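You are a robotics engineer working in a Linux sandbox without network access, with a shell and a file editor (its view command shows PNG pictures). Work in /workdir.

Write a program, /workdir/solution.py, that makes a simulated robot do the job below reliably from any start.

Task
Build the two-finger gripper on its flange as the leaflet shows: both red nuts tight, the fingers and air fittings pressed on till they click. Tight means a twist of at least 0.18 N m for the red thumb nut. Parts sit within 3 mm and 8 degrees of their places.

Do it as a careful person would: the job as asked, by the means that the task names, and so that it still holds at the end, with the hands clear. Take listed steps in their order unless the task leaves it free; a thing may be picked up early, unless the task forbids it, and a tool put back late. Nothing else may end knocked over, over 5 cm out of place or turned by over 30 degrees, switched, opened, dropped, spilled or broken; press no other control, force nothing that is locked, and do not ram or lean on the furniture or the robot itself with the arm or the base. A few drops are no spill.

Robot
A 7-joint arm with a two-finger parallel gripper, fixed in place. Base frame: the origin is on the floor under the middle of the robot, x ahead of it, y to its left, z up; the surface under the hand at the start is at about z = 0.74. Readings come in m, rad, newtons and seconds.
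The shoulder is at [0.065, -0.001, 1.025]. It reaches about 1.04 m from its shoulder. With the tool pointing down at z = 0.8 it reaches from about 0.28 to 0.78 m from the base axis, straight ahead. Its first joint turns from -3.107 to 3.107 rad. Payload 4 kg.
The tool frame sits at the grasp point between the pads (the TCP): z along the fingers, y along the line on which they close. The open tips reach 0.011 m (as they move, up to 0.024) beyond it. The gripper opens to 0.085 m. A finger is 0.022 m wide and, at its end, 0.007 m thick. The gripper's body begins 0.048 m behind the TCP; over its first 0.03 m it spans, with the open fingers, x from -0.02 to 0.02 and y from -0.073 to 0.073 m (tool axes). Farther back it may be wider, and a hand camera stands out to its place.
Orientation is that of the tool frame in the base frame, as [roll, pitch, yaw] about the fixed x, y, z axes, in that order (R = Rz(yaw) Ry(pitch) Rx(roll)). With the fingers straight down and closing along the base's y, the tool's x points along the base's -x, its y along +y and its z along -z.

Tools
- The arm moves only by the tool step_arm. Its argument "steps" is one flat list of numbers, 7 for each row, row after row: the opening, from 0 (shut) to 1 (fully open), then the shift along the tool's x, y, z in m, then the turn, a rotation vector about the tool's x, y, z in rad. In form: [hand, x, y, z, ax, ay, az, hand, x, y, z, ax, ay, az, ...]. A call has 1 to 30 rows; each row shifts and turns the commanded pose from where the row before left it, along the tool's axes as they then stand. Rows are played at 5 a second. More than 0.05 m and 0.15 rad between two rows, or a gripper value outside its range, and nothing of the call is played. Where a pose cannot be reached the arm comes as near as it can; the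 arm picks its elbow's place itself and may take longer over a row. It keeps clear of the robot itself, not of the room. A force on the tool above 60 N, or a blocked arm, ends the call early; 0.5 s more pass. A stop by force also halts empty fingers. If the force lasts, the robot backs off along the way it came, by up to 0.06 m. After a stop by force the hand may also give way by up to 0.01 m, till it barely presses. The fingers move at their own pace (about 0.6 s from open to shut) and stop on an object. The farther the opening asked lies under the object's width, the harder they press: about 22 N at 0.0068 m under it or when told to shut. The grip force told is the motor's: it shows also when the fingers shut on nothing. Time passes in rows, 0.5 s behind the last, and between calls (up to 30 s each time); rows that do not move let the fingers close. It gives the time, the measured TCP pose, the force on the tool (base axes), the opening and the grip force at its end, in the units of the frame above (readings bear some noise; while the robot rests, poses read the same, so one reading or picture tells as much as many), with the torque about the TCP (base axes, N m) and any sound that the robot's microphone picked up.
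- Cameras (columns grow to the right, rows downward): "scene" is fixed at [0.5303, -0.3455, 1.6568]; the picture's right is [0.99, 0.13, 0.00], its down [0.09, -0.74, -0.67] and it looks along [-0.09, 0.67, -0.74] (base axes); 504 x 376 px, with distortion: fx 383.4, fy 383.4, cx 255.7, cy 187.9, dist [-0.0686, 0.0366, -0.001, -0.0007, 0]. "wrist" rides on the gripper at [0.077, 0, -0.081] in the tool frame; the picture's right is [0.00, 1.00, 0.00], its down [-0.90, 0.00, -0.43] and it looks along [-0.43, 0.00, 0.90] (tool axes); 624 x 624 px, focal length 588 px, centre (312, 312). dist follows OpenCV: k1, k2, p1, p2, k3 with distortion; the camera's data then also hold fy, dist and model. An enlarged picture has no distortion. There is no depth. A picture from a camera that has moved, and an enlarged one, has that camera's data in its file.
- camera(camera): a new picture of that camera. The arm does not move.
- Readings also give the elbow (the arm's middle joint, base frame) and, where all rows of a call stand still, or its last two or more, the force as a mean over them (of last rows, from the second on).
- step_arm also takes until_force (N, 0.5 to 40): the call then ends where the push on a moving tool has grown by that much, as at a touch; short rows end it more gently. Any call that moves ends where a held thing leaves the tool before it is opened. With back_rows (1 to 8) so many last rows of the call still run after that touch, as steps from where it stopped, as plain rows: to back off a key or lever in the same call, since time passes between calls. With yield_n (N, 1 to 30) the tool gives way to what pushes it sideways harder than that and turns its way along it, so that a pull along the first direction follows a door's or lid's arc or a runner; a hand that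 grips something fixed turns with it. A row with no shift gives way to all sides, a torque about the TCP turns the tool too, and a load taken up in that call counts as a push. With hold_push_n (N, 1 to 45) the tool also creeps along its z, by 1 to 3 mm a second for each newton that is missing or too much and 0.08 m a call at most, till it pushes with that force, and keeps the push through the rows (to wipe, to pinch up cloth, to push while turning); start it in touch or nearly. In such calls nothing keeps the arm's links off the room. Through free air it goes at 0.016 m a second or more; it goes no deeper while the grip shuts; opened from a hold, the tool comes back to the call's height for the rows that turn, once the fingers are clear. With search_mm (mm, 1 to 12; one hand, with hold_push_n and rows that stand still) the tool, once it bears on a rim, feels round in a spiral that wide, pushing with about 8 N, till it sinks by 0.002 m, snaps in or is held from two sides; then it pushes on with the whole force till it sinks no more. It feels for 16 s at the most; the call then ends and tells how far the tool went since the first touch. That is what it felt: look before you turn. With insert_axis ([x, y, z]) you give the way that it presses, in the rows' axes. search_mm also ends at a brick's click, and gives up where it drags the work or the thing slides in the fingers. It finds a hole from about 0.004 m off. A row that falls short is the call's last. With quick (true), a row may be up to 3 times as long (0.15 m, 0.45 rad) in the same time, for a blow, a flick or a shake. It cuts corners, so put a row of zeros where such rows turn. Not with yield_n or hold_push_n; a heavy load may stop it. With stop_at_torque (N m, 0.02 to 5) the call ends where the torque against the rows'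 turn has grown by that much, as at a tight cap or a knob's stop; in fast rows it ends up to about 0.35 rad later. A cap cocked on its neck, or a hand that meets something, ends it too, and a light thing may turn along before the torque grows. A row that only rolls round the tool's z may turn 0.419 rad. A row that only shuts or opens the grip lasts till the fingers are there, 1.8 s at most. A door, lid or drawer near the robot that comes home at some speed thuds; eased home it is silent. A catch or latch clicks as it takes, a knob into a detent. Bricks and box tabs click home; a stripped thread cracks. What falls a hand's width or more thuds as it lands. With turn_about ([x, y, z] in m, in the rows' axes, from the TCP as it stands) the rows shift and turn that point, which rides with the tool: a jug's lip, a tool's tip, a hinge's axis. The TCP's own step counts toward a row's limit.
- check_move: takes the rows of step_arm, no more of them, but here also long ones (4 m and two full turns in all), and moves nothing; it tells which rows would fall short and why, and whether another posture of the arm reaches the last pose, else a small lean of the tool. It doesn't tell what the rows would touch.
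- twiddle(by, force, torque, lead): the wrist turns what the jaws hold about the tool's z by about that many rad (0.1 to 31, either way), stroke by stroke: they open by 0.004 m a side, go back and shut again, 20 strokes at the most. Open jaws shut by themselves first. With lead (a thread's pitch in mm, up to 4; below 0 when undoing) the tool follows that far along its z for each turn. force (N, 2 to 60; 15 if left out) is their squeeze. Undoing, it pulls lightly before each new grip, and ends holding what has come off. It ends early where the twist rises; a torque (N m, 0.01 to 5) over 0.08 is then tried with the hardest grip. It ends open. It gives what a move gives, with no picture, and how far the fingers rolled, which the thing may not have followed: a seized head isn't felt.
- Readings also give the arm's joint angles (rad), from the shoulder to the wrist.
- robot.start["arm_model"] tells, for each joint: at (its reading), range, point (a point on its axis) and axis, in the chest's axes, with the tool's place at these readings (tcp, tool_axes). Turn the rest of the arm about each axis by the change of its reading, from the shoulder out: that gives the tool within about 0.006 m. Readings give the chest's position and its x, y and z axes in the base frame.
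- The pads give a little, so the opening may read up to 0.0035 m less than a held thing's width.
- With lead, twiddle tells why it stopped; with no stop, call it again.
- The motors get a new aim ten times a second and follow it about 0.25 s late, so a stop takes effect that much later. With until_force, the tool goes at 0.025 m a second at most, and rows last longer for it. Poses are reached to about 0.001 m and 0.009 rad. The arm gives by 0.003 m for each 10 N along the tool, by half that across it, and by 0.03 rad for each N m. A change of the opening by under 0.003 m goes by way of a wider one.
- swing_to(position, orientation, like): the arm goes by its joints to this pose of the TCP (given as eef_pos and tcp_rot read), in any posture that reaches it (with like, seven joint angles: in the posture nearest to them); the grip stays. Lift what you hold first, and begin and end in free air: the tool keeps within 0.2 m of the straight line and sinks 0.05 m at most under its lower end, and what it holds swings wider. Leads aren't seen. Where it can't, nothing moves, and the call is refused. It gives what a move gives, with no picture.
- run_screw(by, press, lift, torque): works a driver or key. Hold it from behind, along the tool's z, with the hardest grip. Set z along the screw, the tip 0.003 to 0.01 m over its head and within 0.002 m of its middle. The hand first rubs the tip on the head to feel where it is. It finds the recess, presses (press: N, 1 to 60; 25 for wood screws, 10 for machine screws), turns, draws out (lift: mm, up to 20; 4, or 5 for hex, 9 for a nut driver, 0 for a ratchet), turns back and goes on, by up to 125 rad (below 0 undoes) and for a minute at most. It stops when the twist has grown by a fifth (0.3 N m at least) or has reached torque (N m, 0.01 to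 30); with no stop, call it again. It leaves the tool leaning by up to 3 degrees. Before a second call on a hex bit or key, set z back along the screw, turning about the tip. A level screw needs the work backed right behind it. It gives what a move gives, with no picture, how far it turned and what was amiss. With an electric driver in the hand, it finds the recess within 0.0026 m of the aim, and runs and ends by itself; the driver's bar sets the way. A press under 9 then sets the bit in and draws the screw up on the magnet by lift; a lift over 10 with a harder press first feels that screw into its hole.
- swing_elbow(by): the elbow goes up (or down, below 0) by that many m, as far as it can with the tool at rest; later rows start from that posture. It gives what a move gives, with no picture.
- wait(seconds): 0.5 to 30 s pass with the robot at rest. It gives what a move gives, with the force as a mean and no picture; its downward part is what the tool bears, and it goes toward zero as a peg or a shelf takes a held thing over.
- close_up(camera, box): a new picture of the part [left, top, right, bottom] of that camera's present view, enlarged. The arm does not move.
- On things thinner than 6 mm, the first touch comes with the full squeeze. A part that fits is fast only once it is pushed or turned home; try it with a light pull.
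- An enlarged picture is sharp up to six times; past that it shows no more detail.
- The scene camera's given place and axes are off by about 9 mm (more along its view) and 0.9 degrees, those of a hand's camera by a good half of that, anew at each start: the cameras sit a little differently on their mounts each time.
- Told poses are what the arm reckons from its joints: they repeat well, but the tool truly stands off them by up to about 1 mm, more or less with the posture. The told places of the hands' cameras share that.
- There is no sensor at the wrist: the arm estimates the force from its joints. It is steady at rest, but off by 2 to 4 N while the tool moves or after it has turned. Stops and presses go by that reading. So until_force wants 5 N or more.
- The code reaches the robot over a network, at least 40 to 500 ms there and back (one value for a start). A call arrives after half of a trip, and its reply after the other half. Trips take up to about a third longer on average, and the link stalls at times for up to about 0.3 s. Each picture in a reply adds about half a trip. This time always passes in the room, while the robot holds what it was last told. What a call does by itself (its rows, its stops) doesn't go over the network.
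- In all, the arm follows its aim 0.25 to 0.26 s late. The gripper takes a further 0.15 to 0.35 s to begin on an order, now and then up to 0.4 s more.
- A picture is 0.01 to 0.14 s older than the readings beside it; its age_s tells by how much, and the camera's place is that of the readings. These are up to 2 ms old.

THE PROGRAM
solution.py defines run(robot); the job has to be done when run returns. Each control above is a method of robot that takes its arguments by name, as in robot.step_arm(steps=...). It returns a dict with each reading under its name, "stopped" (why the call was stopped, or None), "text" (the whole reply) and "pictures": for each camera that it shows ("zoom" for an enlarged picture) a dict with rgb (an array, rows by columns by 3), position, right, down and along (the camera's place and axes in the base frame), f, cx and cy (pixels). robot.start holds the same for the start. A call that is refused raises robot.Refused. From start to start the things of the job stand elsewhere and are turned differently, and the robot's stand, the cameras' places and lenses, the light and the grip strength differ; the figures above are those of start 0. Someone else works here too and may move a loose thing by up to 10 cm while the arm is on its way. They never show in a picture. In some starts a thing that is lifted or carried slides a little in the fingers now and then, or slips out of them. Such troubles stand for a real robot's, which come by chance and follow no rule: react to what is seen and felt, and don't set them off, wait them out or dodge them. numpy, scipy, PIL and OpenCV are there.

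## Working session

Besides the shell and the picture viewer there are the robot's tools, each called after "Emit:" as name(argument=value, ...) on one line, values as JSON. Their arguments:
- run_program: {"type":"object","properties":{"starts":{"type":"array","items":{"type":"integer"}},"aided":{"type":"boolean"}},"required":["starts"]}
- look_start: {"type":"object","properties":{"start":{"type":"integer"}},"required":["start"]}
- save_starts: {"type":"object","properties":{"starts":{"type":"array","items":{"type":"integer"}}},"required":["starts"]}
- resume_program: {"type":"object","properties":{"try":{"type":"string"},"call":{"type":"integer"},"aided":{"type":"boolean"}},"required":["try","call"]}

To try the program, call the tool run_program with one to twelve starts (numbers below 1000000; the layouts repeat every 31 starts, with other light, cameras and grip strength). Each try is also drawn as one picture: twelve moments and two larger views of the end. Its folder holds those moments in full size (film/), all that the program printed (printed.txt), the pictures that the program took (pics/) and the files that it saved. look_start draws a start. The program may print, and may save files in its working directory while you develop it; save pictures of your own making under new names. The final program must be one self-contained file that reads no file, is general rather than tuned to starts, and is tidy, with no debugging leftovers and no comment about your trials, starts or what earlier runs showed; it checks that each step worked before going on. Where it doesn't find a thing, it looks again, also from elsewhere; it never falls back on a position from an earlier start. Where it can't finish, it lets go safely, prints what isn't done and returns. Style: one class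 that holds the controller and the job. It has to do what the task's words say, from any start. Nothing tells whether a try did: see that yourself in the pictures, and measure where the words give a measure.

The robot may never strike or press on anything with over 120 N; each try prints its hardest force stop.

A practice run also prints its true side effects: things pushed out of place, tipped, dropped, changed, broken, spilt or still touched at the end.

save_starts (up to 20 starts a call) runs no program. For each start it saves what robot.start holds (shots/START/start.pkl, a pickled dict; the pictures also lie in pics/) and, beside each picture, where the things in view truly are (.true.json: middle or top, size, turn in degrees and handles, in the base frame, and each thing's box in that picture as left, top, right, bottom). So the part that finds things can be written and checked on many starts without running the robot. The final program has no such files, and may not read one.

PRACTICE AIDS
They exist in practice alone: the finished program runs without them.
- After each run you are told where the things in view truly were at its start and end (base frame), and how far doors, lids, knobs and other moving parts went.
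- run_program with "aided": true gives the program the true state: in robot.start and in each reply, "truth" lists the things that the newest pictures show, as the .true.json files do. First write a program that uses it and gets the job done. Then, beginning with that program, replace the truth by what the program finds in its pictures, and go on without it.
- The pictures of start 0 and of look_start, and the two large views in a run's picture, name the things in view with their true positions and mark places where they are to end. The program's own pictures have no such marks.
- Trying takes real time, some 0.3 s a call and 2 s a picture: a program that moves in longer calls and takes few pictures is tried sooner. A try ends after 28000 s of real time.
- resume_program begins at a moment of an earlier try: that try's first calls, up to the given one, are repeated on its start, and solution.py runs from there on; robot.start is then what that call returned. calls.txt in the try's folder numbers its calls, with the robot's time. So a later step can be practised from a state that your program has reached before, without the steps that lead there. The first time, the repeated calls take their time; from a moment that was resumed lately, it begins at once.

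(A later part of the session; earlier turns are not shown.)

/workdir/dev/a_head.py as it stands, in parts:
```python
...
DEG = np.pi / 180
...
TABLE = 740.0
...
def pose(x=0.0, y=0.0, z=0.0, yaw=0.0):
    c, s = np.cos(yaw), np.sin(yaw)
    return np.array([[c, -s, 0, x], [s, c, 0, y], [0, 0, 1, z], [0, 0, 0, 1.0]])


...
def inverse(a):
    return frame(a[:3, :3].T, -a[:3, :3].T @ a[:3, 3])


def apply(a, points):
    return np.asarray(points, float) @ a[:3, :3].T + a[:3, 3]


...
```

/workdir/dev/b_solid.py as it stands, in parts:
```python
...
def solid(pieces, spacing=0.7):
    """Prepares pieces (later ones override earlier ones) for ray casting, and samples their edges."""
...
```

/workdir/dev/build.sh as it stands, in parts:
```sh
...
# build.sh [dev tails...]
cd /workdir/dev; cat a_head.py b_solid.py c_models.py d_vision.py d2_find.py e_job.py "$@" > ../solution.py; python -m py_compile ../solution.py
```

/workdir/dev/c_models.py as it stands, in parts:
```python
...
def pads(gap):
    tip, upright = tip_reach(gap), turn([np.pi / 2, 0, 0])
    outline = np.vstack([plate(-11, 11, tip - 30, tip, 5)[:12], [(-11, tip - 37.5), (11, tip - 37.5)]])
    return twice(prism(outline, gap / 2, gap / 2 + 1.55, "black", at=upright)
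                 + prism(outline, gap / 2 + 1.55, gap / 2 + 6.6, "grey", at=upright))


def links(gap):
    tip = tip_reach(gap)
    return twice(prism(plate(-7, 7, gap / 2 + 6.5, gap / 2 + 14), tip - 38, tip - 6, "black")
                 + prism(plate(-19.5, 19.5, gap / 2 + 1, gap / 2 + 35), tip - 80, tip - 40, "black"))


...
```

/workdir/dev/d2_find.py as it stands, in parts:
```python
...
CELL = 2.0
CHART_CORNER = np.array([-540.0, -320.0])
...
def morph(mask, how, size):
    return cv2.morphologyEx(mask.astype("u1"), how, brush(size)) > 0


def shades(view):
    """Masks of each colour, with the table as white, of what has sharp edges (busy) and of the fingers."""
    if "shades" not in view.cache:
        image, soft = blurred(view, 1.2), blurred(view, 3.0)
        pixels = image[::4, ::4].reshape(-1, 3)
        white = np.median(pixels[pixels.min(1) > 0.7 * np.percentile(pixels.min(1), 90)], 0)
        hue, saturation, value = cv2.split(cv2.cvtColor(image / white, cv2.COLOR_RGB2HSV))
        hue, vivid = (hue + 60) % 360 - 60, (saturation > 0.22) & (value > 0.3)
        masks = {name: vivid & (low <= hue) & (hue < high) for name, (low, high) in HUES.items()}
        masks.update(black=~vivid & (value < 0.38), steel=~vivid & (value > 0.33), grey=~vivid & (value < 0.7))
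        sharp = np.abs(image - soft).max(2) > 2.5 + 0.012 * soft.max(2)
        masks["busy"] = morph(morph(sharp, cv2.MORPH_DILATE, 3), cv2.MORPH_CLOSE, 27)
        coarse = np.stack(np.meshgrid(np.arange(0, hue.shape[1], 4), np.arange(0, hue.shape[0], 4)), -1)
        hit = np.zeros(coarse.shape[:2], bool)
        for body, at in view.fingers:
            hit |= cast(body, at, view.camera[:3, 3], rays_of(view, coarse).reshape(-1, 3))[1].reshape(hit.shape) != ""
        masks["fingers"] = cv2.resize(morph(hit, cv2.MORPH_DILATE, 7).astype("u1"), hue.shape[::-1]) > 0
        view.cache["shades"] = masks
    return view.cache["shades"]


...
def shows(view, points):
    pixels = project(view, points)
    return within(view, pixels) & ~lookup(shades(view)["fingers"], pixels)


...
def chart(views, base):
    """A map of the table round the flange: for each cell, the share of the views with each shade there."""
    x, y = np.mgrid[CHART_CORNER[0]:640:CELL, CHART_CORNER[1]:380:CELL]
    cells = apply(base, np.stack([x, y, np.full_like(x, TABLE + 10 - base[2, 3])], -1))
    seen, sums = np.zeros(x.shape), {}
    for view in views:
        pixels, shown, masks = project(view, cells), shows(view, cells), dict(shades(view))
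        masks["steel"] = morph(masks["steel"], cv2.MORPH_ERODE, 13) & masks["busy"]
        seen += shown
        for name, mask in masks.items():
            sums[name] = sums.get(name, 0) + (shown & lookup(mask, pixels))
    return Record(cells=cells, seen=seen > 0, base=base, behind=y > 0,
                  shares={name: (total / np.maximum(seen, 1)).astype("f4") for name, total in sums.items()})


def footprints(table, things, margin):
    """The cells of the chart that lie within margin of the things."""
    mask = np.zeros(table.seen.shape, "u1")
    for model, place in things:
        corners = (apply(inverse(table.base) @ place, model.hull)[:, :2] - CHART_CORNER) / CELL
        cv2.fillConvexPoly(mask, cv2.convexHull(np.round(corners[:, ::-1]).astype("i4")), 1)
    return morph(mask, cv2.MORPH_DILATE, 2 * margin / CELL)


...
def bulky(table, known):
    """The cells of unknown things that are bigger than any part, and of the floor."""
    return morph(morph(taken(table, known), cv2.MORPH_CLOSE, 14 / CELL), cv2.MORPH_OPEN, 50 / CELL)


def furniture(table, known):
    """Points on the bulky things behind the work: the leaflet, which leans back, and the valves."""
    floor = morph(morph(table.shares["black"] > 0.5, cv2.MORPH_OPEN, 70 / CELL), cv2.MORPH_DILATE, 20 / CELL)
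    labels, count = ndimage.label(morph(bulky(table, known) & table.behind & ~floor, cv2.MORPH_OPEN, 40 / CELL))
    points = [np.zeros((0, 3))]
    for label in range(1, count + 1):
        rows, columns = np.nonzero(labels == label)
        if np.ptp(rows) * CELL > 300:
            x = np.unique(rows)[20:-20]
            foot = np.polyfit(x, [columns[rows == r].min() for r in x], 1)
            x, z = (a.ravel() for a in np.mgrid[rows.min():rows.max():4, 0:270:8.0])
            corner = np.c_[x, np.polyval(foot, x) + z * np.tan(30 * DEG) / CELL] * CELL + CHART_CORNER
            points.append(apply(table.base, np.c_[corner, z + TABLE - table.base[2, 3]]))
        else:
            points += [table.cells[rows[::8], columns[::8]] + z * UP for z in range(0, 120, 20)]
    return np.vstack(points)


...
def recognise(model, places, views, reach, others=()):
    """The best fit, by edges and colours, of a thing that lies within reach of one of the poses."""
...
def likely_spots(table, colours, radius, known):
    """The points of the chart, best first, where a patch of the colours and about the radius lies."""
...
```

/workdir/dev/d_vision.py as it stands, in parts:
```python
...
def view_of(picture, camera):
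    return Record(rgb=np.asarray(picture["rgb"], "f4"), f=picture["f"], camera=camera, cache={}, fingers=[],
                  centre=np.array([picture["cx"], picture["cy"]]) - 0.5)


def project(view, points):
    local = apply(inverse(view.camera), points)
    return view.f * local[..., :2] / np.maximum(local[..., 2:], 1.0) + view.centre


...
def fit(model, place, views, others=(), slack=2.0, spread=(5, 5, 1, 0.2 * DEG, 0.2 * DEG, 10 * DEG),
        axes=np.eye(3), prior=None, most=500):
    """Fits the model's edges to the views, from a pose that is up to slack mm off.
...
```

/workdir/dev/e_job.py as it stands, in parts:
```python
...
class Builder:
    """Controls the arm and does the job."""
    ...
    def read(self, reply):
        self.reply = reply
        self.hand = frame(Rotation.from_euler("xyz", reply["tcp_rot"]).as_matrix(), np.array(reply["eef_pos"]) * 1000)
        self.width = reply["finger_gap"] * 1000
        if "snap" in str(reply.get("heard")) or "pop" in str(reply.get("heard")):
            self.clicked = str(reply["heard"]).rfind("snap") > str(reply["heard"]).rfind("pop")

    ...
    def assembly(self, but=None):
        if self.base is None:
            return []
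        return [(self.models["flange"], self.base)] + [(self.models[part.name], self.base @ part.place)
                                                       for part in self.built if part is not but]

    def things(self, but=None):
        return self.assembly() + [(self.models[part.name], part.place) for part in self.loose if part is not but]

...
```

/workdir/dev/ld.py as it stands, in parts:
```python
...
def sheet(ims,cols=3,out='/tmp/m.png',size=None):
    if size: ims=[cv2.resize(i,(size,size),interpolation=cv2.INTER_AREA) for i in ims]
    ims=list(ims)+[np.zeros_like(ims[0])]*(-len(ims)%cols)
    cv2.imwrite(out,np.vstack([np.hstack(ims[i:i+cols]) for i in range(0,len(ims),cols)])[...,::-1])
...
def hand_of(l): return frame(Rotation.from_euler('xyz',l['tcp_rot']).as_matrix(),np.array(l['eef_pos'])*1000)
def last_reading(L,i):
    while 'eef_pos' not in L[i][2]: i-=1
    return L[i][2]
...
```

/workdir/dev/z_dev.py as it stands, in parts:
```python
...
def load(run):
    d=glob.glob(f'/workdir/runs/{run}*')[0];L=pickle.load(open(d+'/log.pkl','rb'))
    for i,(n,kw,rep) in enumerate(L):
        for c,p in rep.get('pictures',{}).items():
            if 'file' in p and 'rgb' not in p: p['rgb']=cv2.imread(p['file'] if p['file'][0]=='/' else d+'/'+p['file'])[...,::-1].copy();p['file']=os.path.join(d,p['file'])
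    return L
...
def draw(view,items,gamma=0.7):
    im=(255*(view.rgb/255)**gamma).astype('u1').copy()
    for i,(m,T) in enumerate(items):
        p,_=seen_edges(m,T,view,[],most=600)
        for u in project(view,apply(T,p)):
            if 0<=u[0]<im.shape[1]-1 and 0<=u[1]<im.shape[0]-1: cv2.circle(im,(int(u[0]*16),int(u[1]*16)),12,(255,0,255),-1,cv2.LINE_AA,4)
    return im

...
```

```bash
cd /workdir/dev; cat >> ld.py <<'EOF'
def builder_at(run,k):
    L=load(run);d=glob.glob(f'/workdir/runs/{run}*')[0]
    class R:
        start=L[0][2];n=0
    b=Builder(R);n,st=pickle.load(open(f'{d}/state{k:02d}.pkl','rb'));vars(b).update(st)
    if os.path.exists(f'{d}/table.pkl'): b.table=pickle.load(open(f'{d}/table.pkl','rb'))
    return b,L
def view_at(b,L,i):
    r=last_reading(L,i);h=hand_of(r);w=r['finger_gap']*1000;pic=L[i][2]['pictures']
    v=view_of(pic.get('wrist') or pic['zoom'],h@b.camera);v.fingers=[(solid(pads(w)+links(w),spacing=30),h)];return v
def survey_views(b,L,end,count=10):
    I=[i for i in range(end+1) if L[i][0]=='camera'][-count:]
    return [view_at(b,L,i) for i in I]
EOF
cat > t11.py <<'EOF'
exec(open('/workdir/dev/ld.py').read())
b,L=builder_at('022_start15',0);b.built=[]
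ims=[]
for end in 42,347,457:
    V=survey_views(b,L,end);p=np.array([422,178,760.])
    tb=chart(V,b.base)
    sp=likely_spots(tb,['black'],b.models['finger'].radius,b.assembly())
    print(end,[(i,np.round(s[:2])) for i,s in enumerate(sp) if np.linalg.norm(s[:2]-p[:2])<40],len(sp))
    k=0
    for v in V:
        if shows(v,p) and k<3:
            u=project(v,p).astype(int);im=np.pad(v.rgb,((80,80),(80,80),(0,0)))[u[1]:u[1]+160,u[0]:u[0]+160];ims.append(im.astype('u1'));k+=1
    while k<3: ims.append(np.zeros((160,160,3),'u1'));k+=1
    S=tb.shares;im=np.stack([S['black'],S['busy'],bulky(tb,b.assembly())],-1);im[~tb.seen]=.2
    cv2.imwrite(f'/tmp/c{end}.png',(im*255).astype('u1').transpose(1,0,2)[::-1,:,::-1])
    ims.append(cv2.resize((im*255).astype('u1').transpose(1,0,2)[::-1],(160,160)))
    print(apply(inverse(b.base),p))
sheet(ims,4,size=320)
EOF
python t11.py
```

```text
42 [] 12
[  73.68 -192.24    4.12]
347 [] 10
[  73.68 -192.24    4.12]
457 [] 10
[  73.68 -192.24    4.12]
```

View /tmp/m.png

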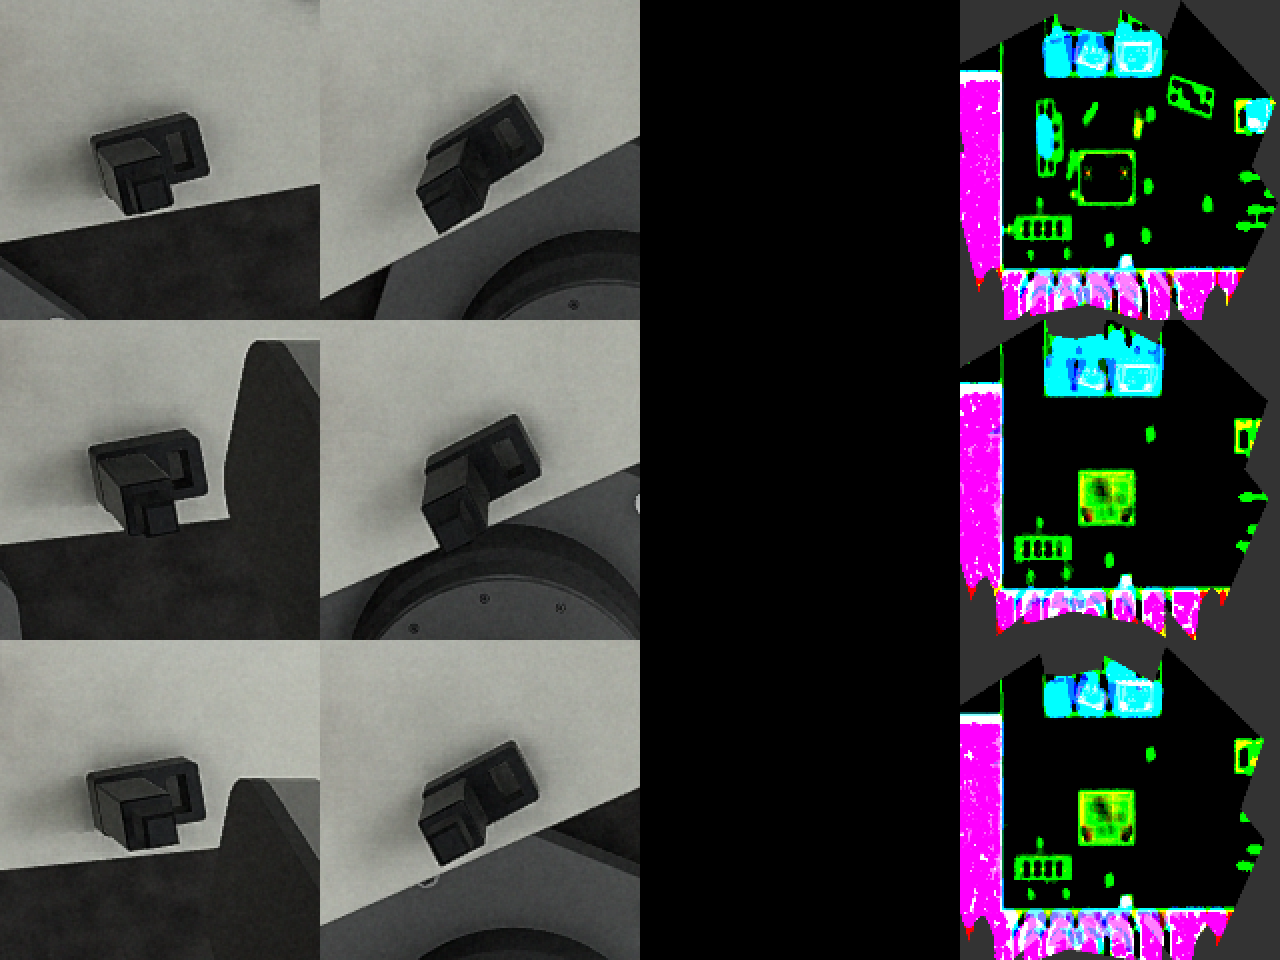

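```bash
cd /workdir; for p in housing pinion rack dowel cover nut finger tip fitting sensor; do echo "== $p"; grep -h "built $p" runs/022_start{0,4,15}/dev.txt | sed 's/.*score//' | tr '\n' '|' | sed 's/  */ /g' | cut -c1-900; echo; done; grep -h "left the tool" runs/0*/dev.txt | cut -c1-200; grep -h "slid" runs/0*/dev.txt
```

```text
== housing
 0.89 n 636 d [-0.05 -0.02 0.13] [-0.2 0. -0. ]| 0.91 n 576 d [-0. 0.02 -0.02] [-0.1 0.1 0. ]| 0.95 n 598 d [0.01 0. 0.04] [-0.2 0.1 0. ]|

== pinion
 0.83 n 1068 d [-0.24 -0.17 -0. ] [ 0.1 0.2 -0.2]| 0.80 n 722 d [-0.11 -0.06 -0.05] [-0. 0.1 0. ]| 0.80 n 786 d [ 0.08 -0.01 -0.04] [-0. -0.1 -0. ]| 0.83 n 1032 d [ 0.07 0.1 -0.11] [0.2 0.3 0. ]| 0.80 n 672 d [0.03 0.02 0.02] [ 0.1 -0.1 0.1]| 0.77 n 634 d [0.05 0.02 0.01] [-0. -0. -0.2]| 0.88 n 1062 d [-0.04 0.31 -0.15] [0.3 0.3 0.2]| 0.83 n 190 d [0.04 0.03 0.01] [-0.3 -0.1 -0.2]| 0.59 n 94 d [-0.45 0.57 0.05] [ 0.2 -0.3 -2.6]|

== rack
 0.92 n 1084 d [-0.04 0.56 -0.11] [-0.3 -0.3 0.2]| 0.92 n 1084 d [ 0.21 -0.34 0.09] [0.2 0.2 0.2]| 0.70 n 790 d [-0.52 -0.35 -0. ] [ 0.1 0.2 -0.6]| 0.96 n 252 d [-0.54 0.3 -0.01] [0.8 0.1 0.2]| 0.93 n 774 d [ 0.02 -0.12 0.02] [ 0.1 -0.1 -0.1]| 0.91 n 370 d [-0.28 0.02 0. ] [-0.4 -0.4 0.2]| 0.90 n 946 d [-0.19 0.72 0.04] [-0.4 -0.3 -0.2]| 0.89 n 948 d [-0.01 -0.32 -0.02] [0.2 0.3 0.2]| 0.81 n 848 d [0.01 0.31 0.02] [-0.4 0.1 0.2]| 0.93 n 344 d [ 0.22 -0.95 0.01] [0.3 0.2 0.3]| 0.92 n 730 d [ 0.04 -0.12 0.01] [ 0.3 -0.1 -0.4]| 1.00 n 6 d [-0.01 -0.63 0.03] [-0. 0. 0.]| 0.92 n 906 d [ 0.09 -0.26 -0.32] [-0.4 0.1 0.3]| 0.89 n 918 d [-0.63 -0.21 -0.27] [0.1 0. 0.2]| 0.96 n 754 d [-0.1 0.49 0.02] [-0.2 -0.1 -0. ]| 0.96 n 322 d [0.02 0.13 0.02] [ 0.1 0.2 -0.2]| 0.78 n 792 d [0.22 0.54 0.01] [-0.2 0. -0.6]| 0.81 n 792 d [0.03 0.19 0.02] [ 0.1 0.1 -0.2]| 0.80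 n 792 d [0.01 0.03 0.01] [ 0.2 0. -0.

== dowel
 0.89 n 438 d [-0.14 0.11 0.07] [ 0.1 -0.3 -0. ]| 0.88 n 444 d [0.05 0.13 0.01] [ 0.4 0.1 -0. ]| 0.91 n 436 d [0.02 0.19 0.3 ] [ 0.3 -0.1 0. ]| 0.94 n 430 d [-0.2 0.17 0.02] [ 0.2 -0.2 0. ]| 0.91 n 442 d [0.15 0.03 0.65] [ 0.3 -0.1 -0. ]| 0.92 n 442 d [0.21 0.18 0.41] [0.2 0.1 0. ]|

== cover
 0.99 n 549 d [0.04 0.03 0.04] [0.3 0.1 0. ]| 0.98 n 506 d [0.06 0.04 0. ] [ 0.1 -0. 0. ]| 0.99 n 511 d [-0.06 0.03 -0.09] [0.2 0. 0. ]|

== nut
 0.77 n 492 d [0.33 0.05 1.14] [ 0.2 -0. -0. ]| 0.79 n 500 d [0.48 0. 0.96] [-0. 0.1 -0. ]| 0.78 n 500 d [0.43 0.31 1.34] [ 0.2 0.2 -0. ]| 0.77 n 500 d [0.41 0.41 1.27] [ 0.1 -0.3 -0. ]| 0.80 n 492 d [0.52 0.48 1.13] [ 0.3 0.2 -0. ]| 0.80 n 492 d [0.49 0.79 1.34] [-0. 0.2 -0. ]|

== finger
 0.81 n 1234 d [-0.18 0.5 -0.1 ] [-0.3 -0. 0.1]| 0.86 n 1268 d [ 0.23 0.37 -0.6 ] [-0.3 -0.1 0. ]| 0.78 n 996 d [-0.07 -0.04 0.02] [ 0. -0.1 0. ]| 0.78 n 764 d [-0.17 -0.04 0.05] [-0.1 0.1 -0.3]| 0.81 n 1224 d [-0.33 0.19 -0.67] [-0.1 0.1 0.1]| 0.79 n 1082 d [ 0.42 -0.24 -0.36] [-0.1 -0. 0.2]| 0.75 n 1008 d [0.05 0.01 0.05] [-0. -0.1 0.2]| 0.73 n 802 d [-0.07 -0.05 0.06] [ 0.2 0.1 -0.1]| 0.89 n 1222 d [ 0.13 -0.08 -0.34] [-0. 0.2 0. ]| 0.89 n 1224 d [ 0.9 -0.19 -0.39] [ 0.2 0.1 -0.1]| 0.81 n 1058 d [-0.05 0.13 0.08] [0. 0. 0.]| 0.89 n 384 d [-0.05 0.3 0.05] [-0.3 0.2 -0.1]|

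== tip
 1.00 n 392 d [-0.3 0.29 0.39] [ 0. -0.1 -0.1]| 1.00 n 392 d [-0.48 0.5 0.54] [-0. -0.1 -0. ]| 1.00 n 394 d [ 0.21 -0.05 0.44] [ 0.2 -0.1 -0.4]| 0.99 n 392 d [-0. 0.16 0.43] [0.1 0. 0.6]| 1.00 n 392 d [-0.56 0.29 0.47] [0.3 0.2 0.1]| 0.99 n 288 d [0.59 0.15 1.16] [0.3 0.2 0.5]|

== fitting
 0.91 n 556 d [-0.12 -0.26 -0.27] [-0.3 -0.1 -0. ]| 0.92 n 546 d [-0.05 -0.31 -0.37] [-0.2 -0.2 -0.1]| 0.91 n 540 d [-0.1 -0.4 -0.34] [-0.3 -0. -0.7]| 0.94 n 554 d [ 0.03 -0.01 -0.63] [ 0.2 -0. 0.1]| 0.94 n 598 d [ 0.04 -0.34 -0.16] [-0. 0.2 0. ]| 0.96 n 548 d [ 0.13 -0.44 -0.44] [0.1 0.2 0.3]|

== sensor
 0.87 n 444 d [0.04 0.76 2.42] [-0.1 -0.1 0. ]| 0.92 n 556 d [0.09 1.25 2.19] [-0.3 0. -0. ]| 0.94 n 562 d [0.56 0.87 2.07] [-0. -0. -0.]|

#112   t 209.0 heard None stop stopped in row 4: the held thing left the tool; the commanded pose is now the measured one gap 0.0 at [385. 316. 831.] F [0.1, -1.8, 0.3]
#95   t 149.6 heard None stop stopped in row 5: the held thing left the tool; the commanded pose is now the measured one gap 0.0 at [195. 658. 852.] F [0.5, 1.3, 0.0]
#157 slid rack: score 0.81 n 219 d [ 0.59  0.1  -5.28] [ -0.1 -10.2  -0.2]
#315 slid tip: score 0.96 n 256 d [ 0.05  0.12 -0.44] [1.2 0.2 0.6]
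```

```bash
cd /workdir/dev; cat > t11.py <<'EOF'
exec(open('/workdir/dev/ld.py').read())
b,L=builder_at('022_start6',2)
V=survey_views(b,L,127);p=np.array([563,701,750.]);ims=[]
print(apply(inverse(b.base),p))
for v in V:
    if shows(v,p):
        im=draw(v,[(b.models['nut'],pose(563,701,740))]);ims.append(im)
sheet(ims,2)
EOF
python t11.py
```

```text
[-95.99 377.27  -6.66]Traceback (most recent call last):
  File "/workdir/dev/t11.py", line 8, in <module>
    sheet(ims,2)
    ~~~~~^^^^^^^
  File "<string>", line 6, in sheet
IndexError: list index out of range
```

View /tmp/m.png

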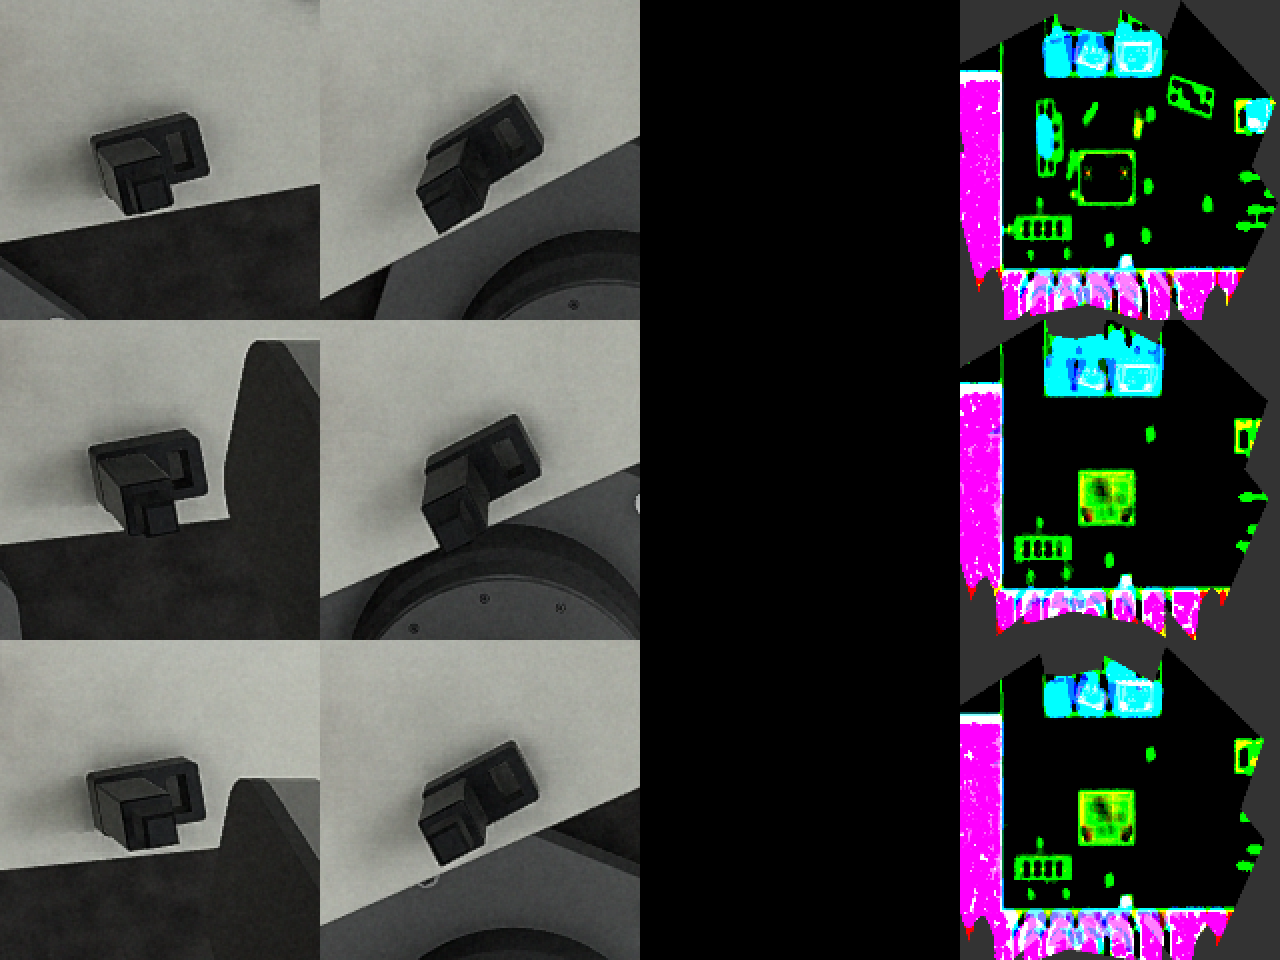

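```bash
cd /workdir/dev; python - <<'EOF'
import json,glob,collections
Z=collections.defaultdict(set)
for f in glob.glob('/workdir/shots/*/pics/000_scene.true.json'):
    for t in json.load(open(f))['things']:
        if 'centre' in t: Z[t['name']].add(round(t['centre'][2]*1000))
print(dict(Z))
EOF
cat > t11.py <<'EOF'
exec(open('/workdir/dev/ld.py').read())
import time
b,L=builder_at('022_start6',2);m=b.models['rack']
print({n:[np.round(-r[2,:3],1).tolist() for r in R_] for n,R_ in b.rests.items()})
for end in 127,174,216:
    V=survey_views(b,L,end);t=time.time()
    for spot in (183,678),:
        print(end,[round(recognise(m,[pose(*spot,TABLE,a*DEG)@r for a in range(0,360,10)],V,20,b.assembly()).score,2) for r in b.rests['rack']],time.time()-t)
for i in 131,134,178:
    while L[i][0]!='camera': i-=1
    v=view_at(b,L,i);z=view_at(b,L,i+1)
    R=[recognise(m,[pose(183,678,TABLE,a*DEG)@r for a in range(0,360,10)],[v],20,b.assembly()) for r in b.rests['rack']]
    print(i,[round(r.score,2) for r in R],[round(fit(m,r.place,[v,z],spread=(2,2,.05,.01,.01,.05)).score,2) for r in R])
EOF
python t11.py
```

```text
{'gripper housing': {749}, 'brass pinion': {746}, 'gripper cover': {744}, 'toothed rack': {755}, 'dowel pin': {750}, 'finger tip': {749}, 'jaw sensor': {757}, 'snap-on finger': {764}, 'red thumb nut': {747}, 'air fitting': {754}, 'parts block': {747}}
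{'housing': [[-0.0, -0.0, -1.0], [0.0, -0.0, 1.0], [-0.0, 1.0, -0.0], [-0.0, -1.0, -0.0], [1.0, -0.0, -0.0], [-1.0, -0.0, -0.0]], 'cover': [[-0.0, -0.0, -1.0], [0.0, -0.0, 1.0], [-0.0, -1.0, -0.0], [1.0, -0.0, -0.0]], 'nut': [[-0.0, -0.0, -1.0], [0.0, -0.0, 1.0], [0.6, -0.3, -0.8], [0.9, -0.5, -0.0]], 'tip': [[-0.0, -0.0, -1.0], [0.0, -0.0, 1.0], [1.0, -0.0, -0.0], [0.7, 0.7, -0.0]], 'pinion': [[-0.0, -0.0, -1.0], [0.0, -0.0, 1.0], [0.7, 0.7, 0.0]], 'sensor': [[-0.0, -0.0, -1.0], [1.0, 0.3, -0.0], [0.0, -0.0, 1.0]], 'fitting': [[-0.0, -0.0, -1.0], [0.9, -0.5, -0.0], [0.0, -0.0, 1.0]], 'finger': [[-0.0, -0.0, -1.0], [1.0, -0.0, 0.1], [-1.0, -0.0, 0.1], [-0.0, -1.0, 0.0], [-0.0, 0.9, 0.5], [0.4, 0.8, 0.5], [0.0, -0.0, 1.0]], 'dowel': [[-0.0, -0.0, -1.0], [0.8, 0.6, -0.0], [0.0, -0.0, 1.0]], 'rack': [[-0.0, -0.0, -1.0], [-0.0, 1.0, -0.0], [-0.0, -1.0, -0.0], [-0.4, -0.0, 0.9], [1.0, -0.0, -0.0], [0.7, -0.0, 0.7], [-1.0, -0.0, -0.0]]}
127 [np.float64(0.7), np.float64(0.94), np.float64(0.55), np.float64(0.62), np.float64(0.76), np.float64(0.46), np.float64(0.65)] 1.8225488662719727
174 [np.float64(0.68), np.float64(0.91), np.float64(0.61), np.float64(0.75), np.float64(0.52), np.float64(0.63), np.float64(0.66)] 1.5659425258636475
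216 [np.float64(0.67), np.float64(0.9), np.float64(0.58), np.float64(0.7), np.float64(0.67), np.float64(0.79), np.float64(0.48)] 1.5370831489562988
131 [np.float64(0.48), np.float64(0.88), np.float64(0.5), np.float64(0.53), np.float64(0.57), np.float64(0.53), np.float64(0.53)] [np.float64(0.39), np.float64(0.91), np.float64(0.32), np.float64(0.42), np.float64(0.48), np.float64(0.34), np.float64(0.42)]
134 [np.float64(0.54), np.float64(0.89), np.float64(0.48), np.float64(0.5), np.float64(0.61), np.float64(0.58), np.float64(0.51)] [np.float64(0.44), np.float64(0.91), np.float64(0.3), np.float64(0.5), np.float64(0.48), np.float64(0.47), np.float64(0.41)]
178 [np.float64(0.53), np.float64(0.9), np.float64(0.37), np.float64(0.52), np.float64(0.68), np.float64(0.57), np.float64(0.48)] [np.float64(0.37), np.float64(0.92), np.float64(0.3), np.float64(0.39), np.float64(0.67), np.float64(0.54), np.float64(0.54)]
```

```bash
cd /workdir/dev; cp e_job.py e_job_v2.py; cp d2_find.py d2_find_v2.py; python - <<'EOF'
import re
def sub(path,a,b,n=1):
    s=open(path).read();assert s.count(a)>=1,(path,a);open(path,'w').write(s.replace(a,b) if n==0 else s.replace(a,b,n))
F='d2_find.py'
sub(F,'''        sharp = np.abs(image - soft).max(2) > 2.5 + 0.012 * soft.max(2)
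        masks["busy"] = morph(morph(sharp, cv2.MORPH_DILATE, 3), cv2.MORPH_CLOSE, 27)
''','''        masks["sharp"] = np.abs(image - soft).max(2) > 2.5 + 0.012 * soft.max(2)
        masks["busy"] = morph(morph(masks["sharp"], cv2.MORPH_DILATE, 3), cv2.MORPH_CLOSE, 27)
''')
sub(F,'''    return Record(cells=cells, seen=seen > 0, base=base, behind=y > 0,
                  shares={name: (total / np.maximum(seen, 1)).astype("f4") for name, total in sums.items()})
''','''    shares = {name: (total / np.maximum(seen, 1)).astype("f4") for name, total in sums.items()}
    bare = morph((seen > 0) & (shares["grey"] < 0.5) & (shares["busy"] < 0.9), cv2.MORPH_OPEN, 30 / CELL)
    labels = ndimage.label(bare)[0]
    rim = cv2.convexHull(cv2.findNonZero((labels == np.bincount(labels[bare], minlength=1).argmax()).astype("u1")))
    top = (cv2.fillConvexPoly(np.zeros(x.shape, "u1"), rim, 1) > 0) & (seen > 0)
    return Record(cells=cells, top=top, base=base, behind=y > 0, shares={name: shares[name] * top for name in shares})
''')
sub(F,'mask = np.zeros(table.seen.shape, "u1")','mask = np.zeros(table.top.shape, "u1")')
sub(F,'bigger than any part, and of the floor."""','bigger than any part."""')
sub(F,'''    floor = morph(morph(table.shares["black"] > 0.5, cv2.MORPH_OPEN, 70 / CELL), cv2.MORPH_DILATE, 20 / CELL)
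    labels, count = ndimage.label(morph(bulky(table, known) & table.behind & ~floor, cv2.MORPH_OPEN, 40 / CELL))
''','''    labels, count = ndimage.label(morph(bulky(table, known) & table.behind, cv2.MORPH_OPEN, 40 / CELL))
''')
EOF
cat > t12.py <<'EOF'
exec(open('/workdir/dev/ld.py').read())
ims=[]
for run,end in ('022_start15',42),('022_start15',347),('022_start6',42),('022_start6',174),('022_start0',42),('022_start4',42):
    b,L=builder_at(run,0)
    if end==42: end=pickle.load(open(glob.glob(f'/workdir/runs/{run}*')[0]+'/state00.pkl','rb'))[0]
    V=survey_views(b,L,end);tb=chart(V,b.base);known=b.things()
    S=tb.shares;im=np.stack([S['black'],S['busy']*.7,bulky(tb,known)],-1);im[~tb.top]=.3
    P=furniture(tb,known);q=apply(inverse(b.base),P);ij=((q[:,:2]-CHART_CORNER)/CELL).astype(int);ok=(ij>=0).all(1)&(ij<im.shape[:2]).all(1)
    im[ij[ok,0],ij[ok,1]]=(1,1,0)
    ims.append((im*255).astype('u1').transpose(1,0,2)[::-1])
    if '15' in run: print([(i,np.round(s[:2])) for i,s in enumerate(likely_spots(tb,['black'],b.models['finger'].radius,b.assembly())) if np.linalg.norm(s[:2]-(420,180))<40])
sheet(ims,2)
EOF
python t12.py
```

```text
[(0, array([420., 178.]))]
[(0, array([421., 179.]))]
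```

View /tmp/m.png

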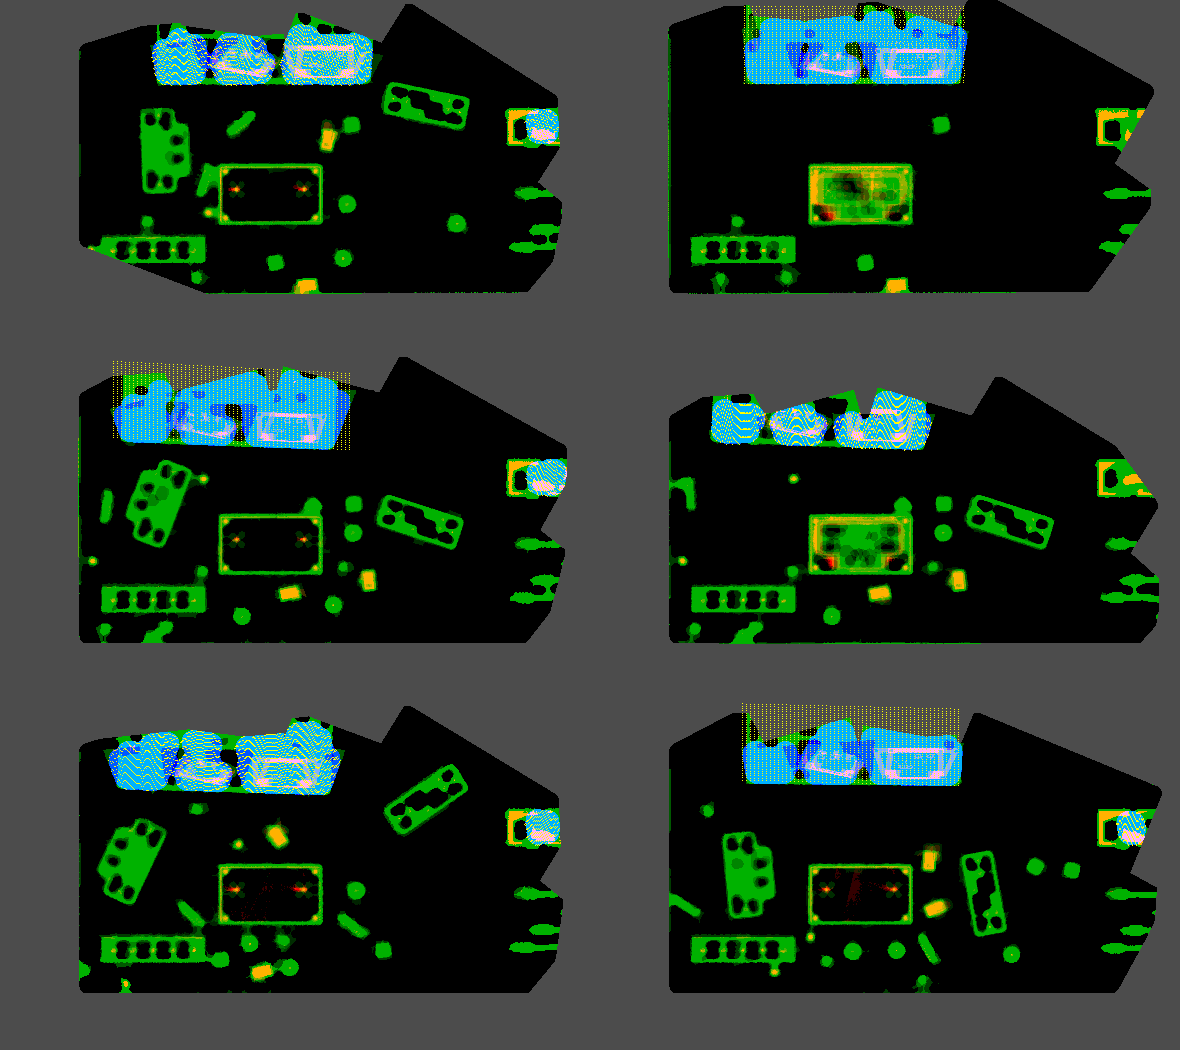

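```bash
cd /workdir/dev; python - <<'EOF'
def sub(path,a,b,n=1):
    s=open(path).read();assert s.count(a)>=1,(path,a);open(path,'w').write(s.replace(a,b) if n==0 else s.replace(a,b,n))
F='d2_find.py'
sub(F,'''    bare = morph((seen > 0) & (shares["grey"] < 0.5) & (shares["busy"] < 0.9), cv2.MORPH_OPEN, 30 / CELL)
    labels = ndimage.label(bare)[0]
    rim = cv2.convexHull(cv2.findNonZero((labels == np.bincount(labels[bare], minlength=1).argmax()).astype("u1")))
''','''    light = morph((seen > 0) & (shares["grey"] < 0.5), cv2.MORPH_OPEN, 10 / CELL)
    labels = ndimage.label(light)[0]
    rim = cv2.convexHull(cv2.findNonZero((labels == np.bincount(labels[light], minlength=1).argmax()).astype("u1")))
''')
sub(F,'''    labels, count = ndimage.label(morph(bulky(table, known) & table.behind, cv2.MORPH_OPEN, 40 / CELL))
''','''    big = morph(bulky(table, known) & table.behind, cv2.MORPH_OPEN, 40 / CELL)
    labels, count = ndimage.label(big | cv2.morphologyEx(big.astype("u1"), cv2.MORPH_CLOSE, np.ones((45, 1))) & table.top)
''')
EOF
python t12.py
```

```text
[(0, array([420., 178.]))]
[(0, array([418., 179.]))]
```

View /tmp/m.png

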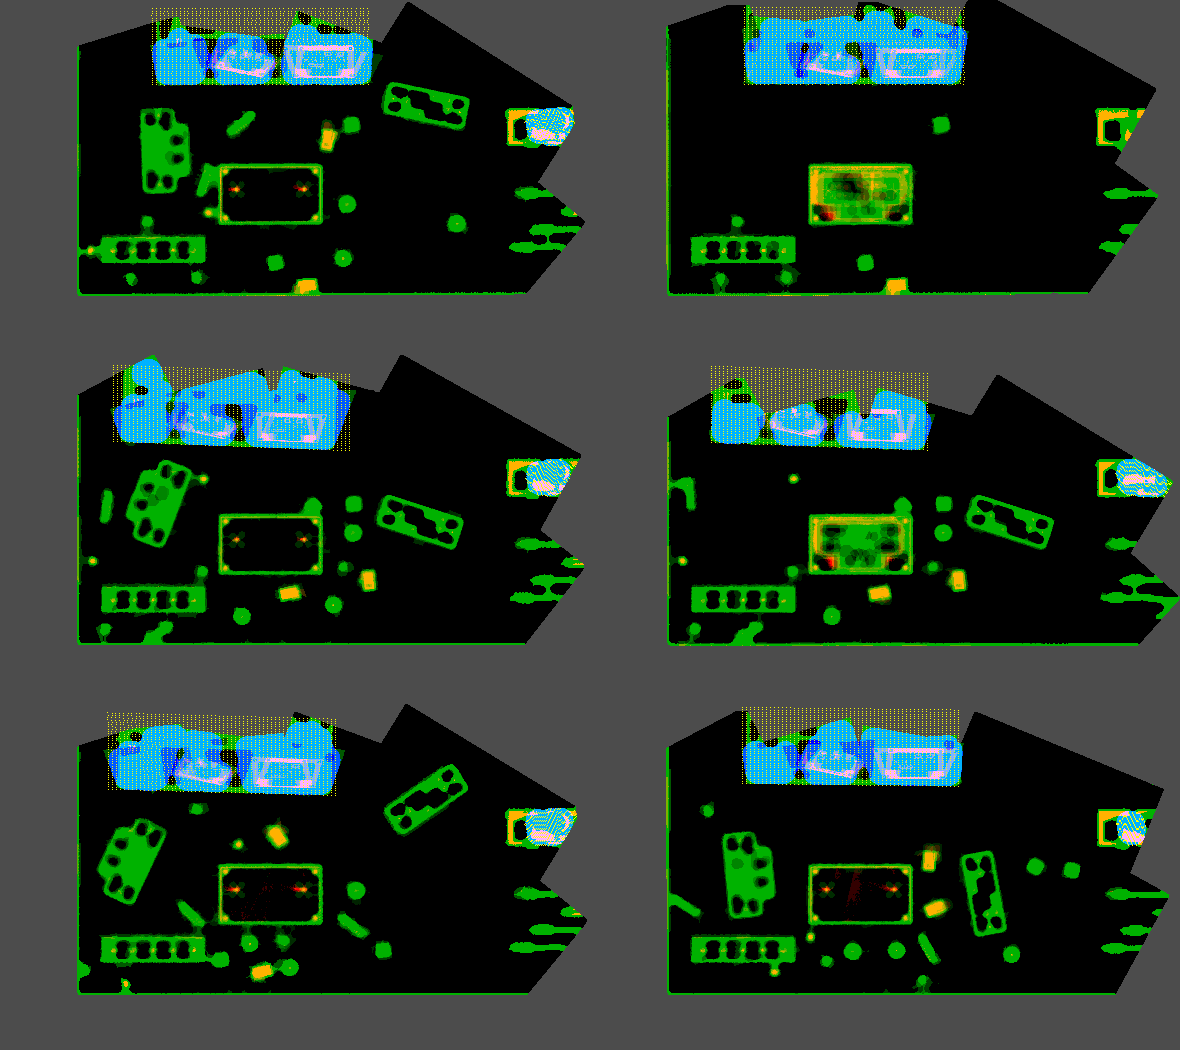

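```bash
cd /workdir/dev; cat > t11.py <<'EOF'
exec(open('/workdir/dev/ld.py').read())
for run in '022_start0','022_start4','022_start15':
    L=pickle.load(open(f'/workdir/runs/{run}/log.pkl','rb'))
    for i,(n,kw,r) in enumerate(L):
        if n=='twiddle': print(i,np.round(np.array(last_reading(L,i-1)['eef_pos'])*1000,1),np.round(np.array(r['eef_pos'])*1000,1),r['finger_gap'],r['t']-last_reading(L,i-1)['t'],r['stopped'])
print(r.keys())
EOF
python t11.py; grep -h "INSERT" ../runs/022_start{0,4,15}/dev.txt | sed 's/ shift.*//' | awk '{printf "%s %s%s h%s|",$3,$5,($5=="spiral"||$5=="push"?"":""),$(NF-2)}'
```

```text
199 [553.9 316.8 818. ] [554.3 317.  816.7] 0.0385 62.5 None
200 [554.3 317.  816.7] [555.1 317.1 815.1] 0.0385 72.19999999999999 None
201 [555.1 317.1 815.1] [555.1 316.9 815.2] 0.0385 57.099999999999966 the twist at the wrist rose to the torque asked for
223 [459.1 413.5 818.5] [458.3 413.4 815.4] 0.0385 62.799999999999955 None
224 [458.3 413.4 815.4] [458.6 413.2 813.2] 0.0385 72.70000000000005 None
225 [458.6 413.2 813.2] [458.3 412.6 813. ] 0.0385 71.39999999999998 None
226 [458.3 412.6 813. ] [458.  413.1 812.9] 0.0388 61.30000000000007 None
227 [458.  413.1 812.9] [458.1 412.8 812.9] 0.0385 25.59999999999991 the twist at the wrist rose to the torque asked for
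198 [616.8 -17.8 817.9] [617.5 -17.3 815.1] 0.0384 64.09999999999997 None
199 [617.5 -17.3 815.1] [616.6 -17.7 813.2] 0.0384 71.69999999999999 None
200 [616.6 -17.7 813.2] [616.9 -17.5 811.3] 0.0384 50.0 the twist at the wrist rose to the torque asked for
222 [617.1 118.1 818.3] [617.4 118.1 815.6] 0.0384 62.89999999999998 None
223 [617.4 118.1 815.6] [617.1 117.9 813.2] 0.0384 72.20000000000005 None
224 [617.1 117.9 813.2] [616.7 118.2 811.7] 0.0384 49.19999999999993 the twist at the wrist rose to the torque asked for
253 [555.6 317.7 818.5] [555.5 317.3 815.5] 0.0383 63.0 None
254 [555.5 317.3 815.5] [555.6 317.3 814.6] 0.0383 71.59999999999997 None
255 [555.6 317.3 814.6] [554.9 317.1 813.6] 0.0383 49.700000000000045 the twist at the wrist rose to the torque asked for
277 [459.  413.3 817.7] [459.2 413.7 816. ] 0.0383 63.0 None
278 [459.2 413.7 816. ] [458.7 413.5 814.8] 0.0383 59.90000000000009 None
279 [458.7 413.5 814.8] [459.4 413.2 813.9] 0.0383 62.799999999999955 the twist at the wrist rose to the torque asked for
dict_keys(['stopped', 'text', 't', 'eef_pos', 'tcp_rot', 'ft_force', 'mean force', 'ft_torque', 'finger_gap', 'finger_force', 'joint angles', 'elbow', "joints allow a turn about the tool's z of", 'chest position', 'chest axes', 'pictures'])
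housing [0. h0.37|pinion [0. h6.56|rack [0. h-0.34|rack [0. h-0.41|dowel spiral h10.35|dowel [0. h0.74|dowel [0. h2.21|cover [0. h-0.02|nut [0. h5.74|nut [0. h6.23|finger [0. h-0.26|finger [0. h-0.74|tip [0. h-0.14|tip [0. h-0.48|fitting [0. h-0.48|fitting [0. h-0.28|sensor [0. h-0.59|housing [0. h-0.06|pinion [0. h6.75|rack [0. h-0.23|rack [0. h-0.23|dowel [0. h2.15|dowel [0. h1.62|cover [0. h0.29|nut [0. h6.28|nut [0. h6.57|finger push h-0.04|finger [0. h-1.04|finger [0. h-0.60|tip [0. h0.51|tip [0. h0.32|fitting [0. h-0.02|fitting [0. h-0.62|sensor [0. h-0.03|housing [0. h0.04|pinion [0. h6.79|rack [0. h-0.51|rack [0. h-0.20|dowel [0. h2.19|dowel [0. h1.65|cover [0. h0.90|nut [0. h6.08|nut [0. h6.17|finger [0. h-0.58|finger [0. h-0.76|tip [0. h0.33|tip [0. h0.25|fitting [0. h0.14|fitting [0. h-0.39|sensor [0. h-0.23|
```

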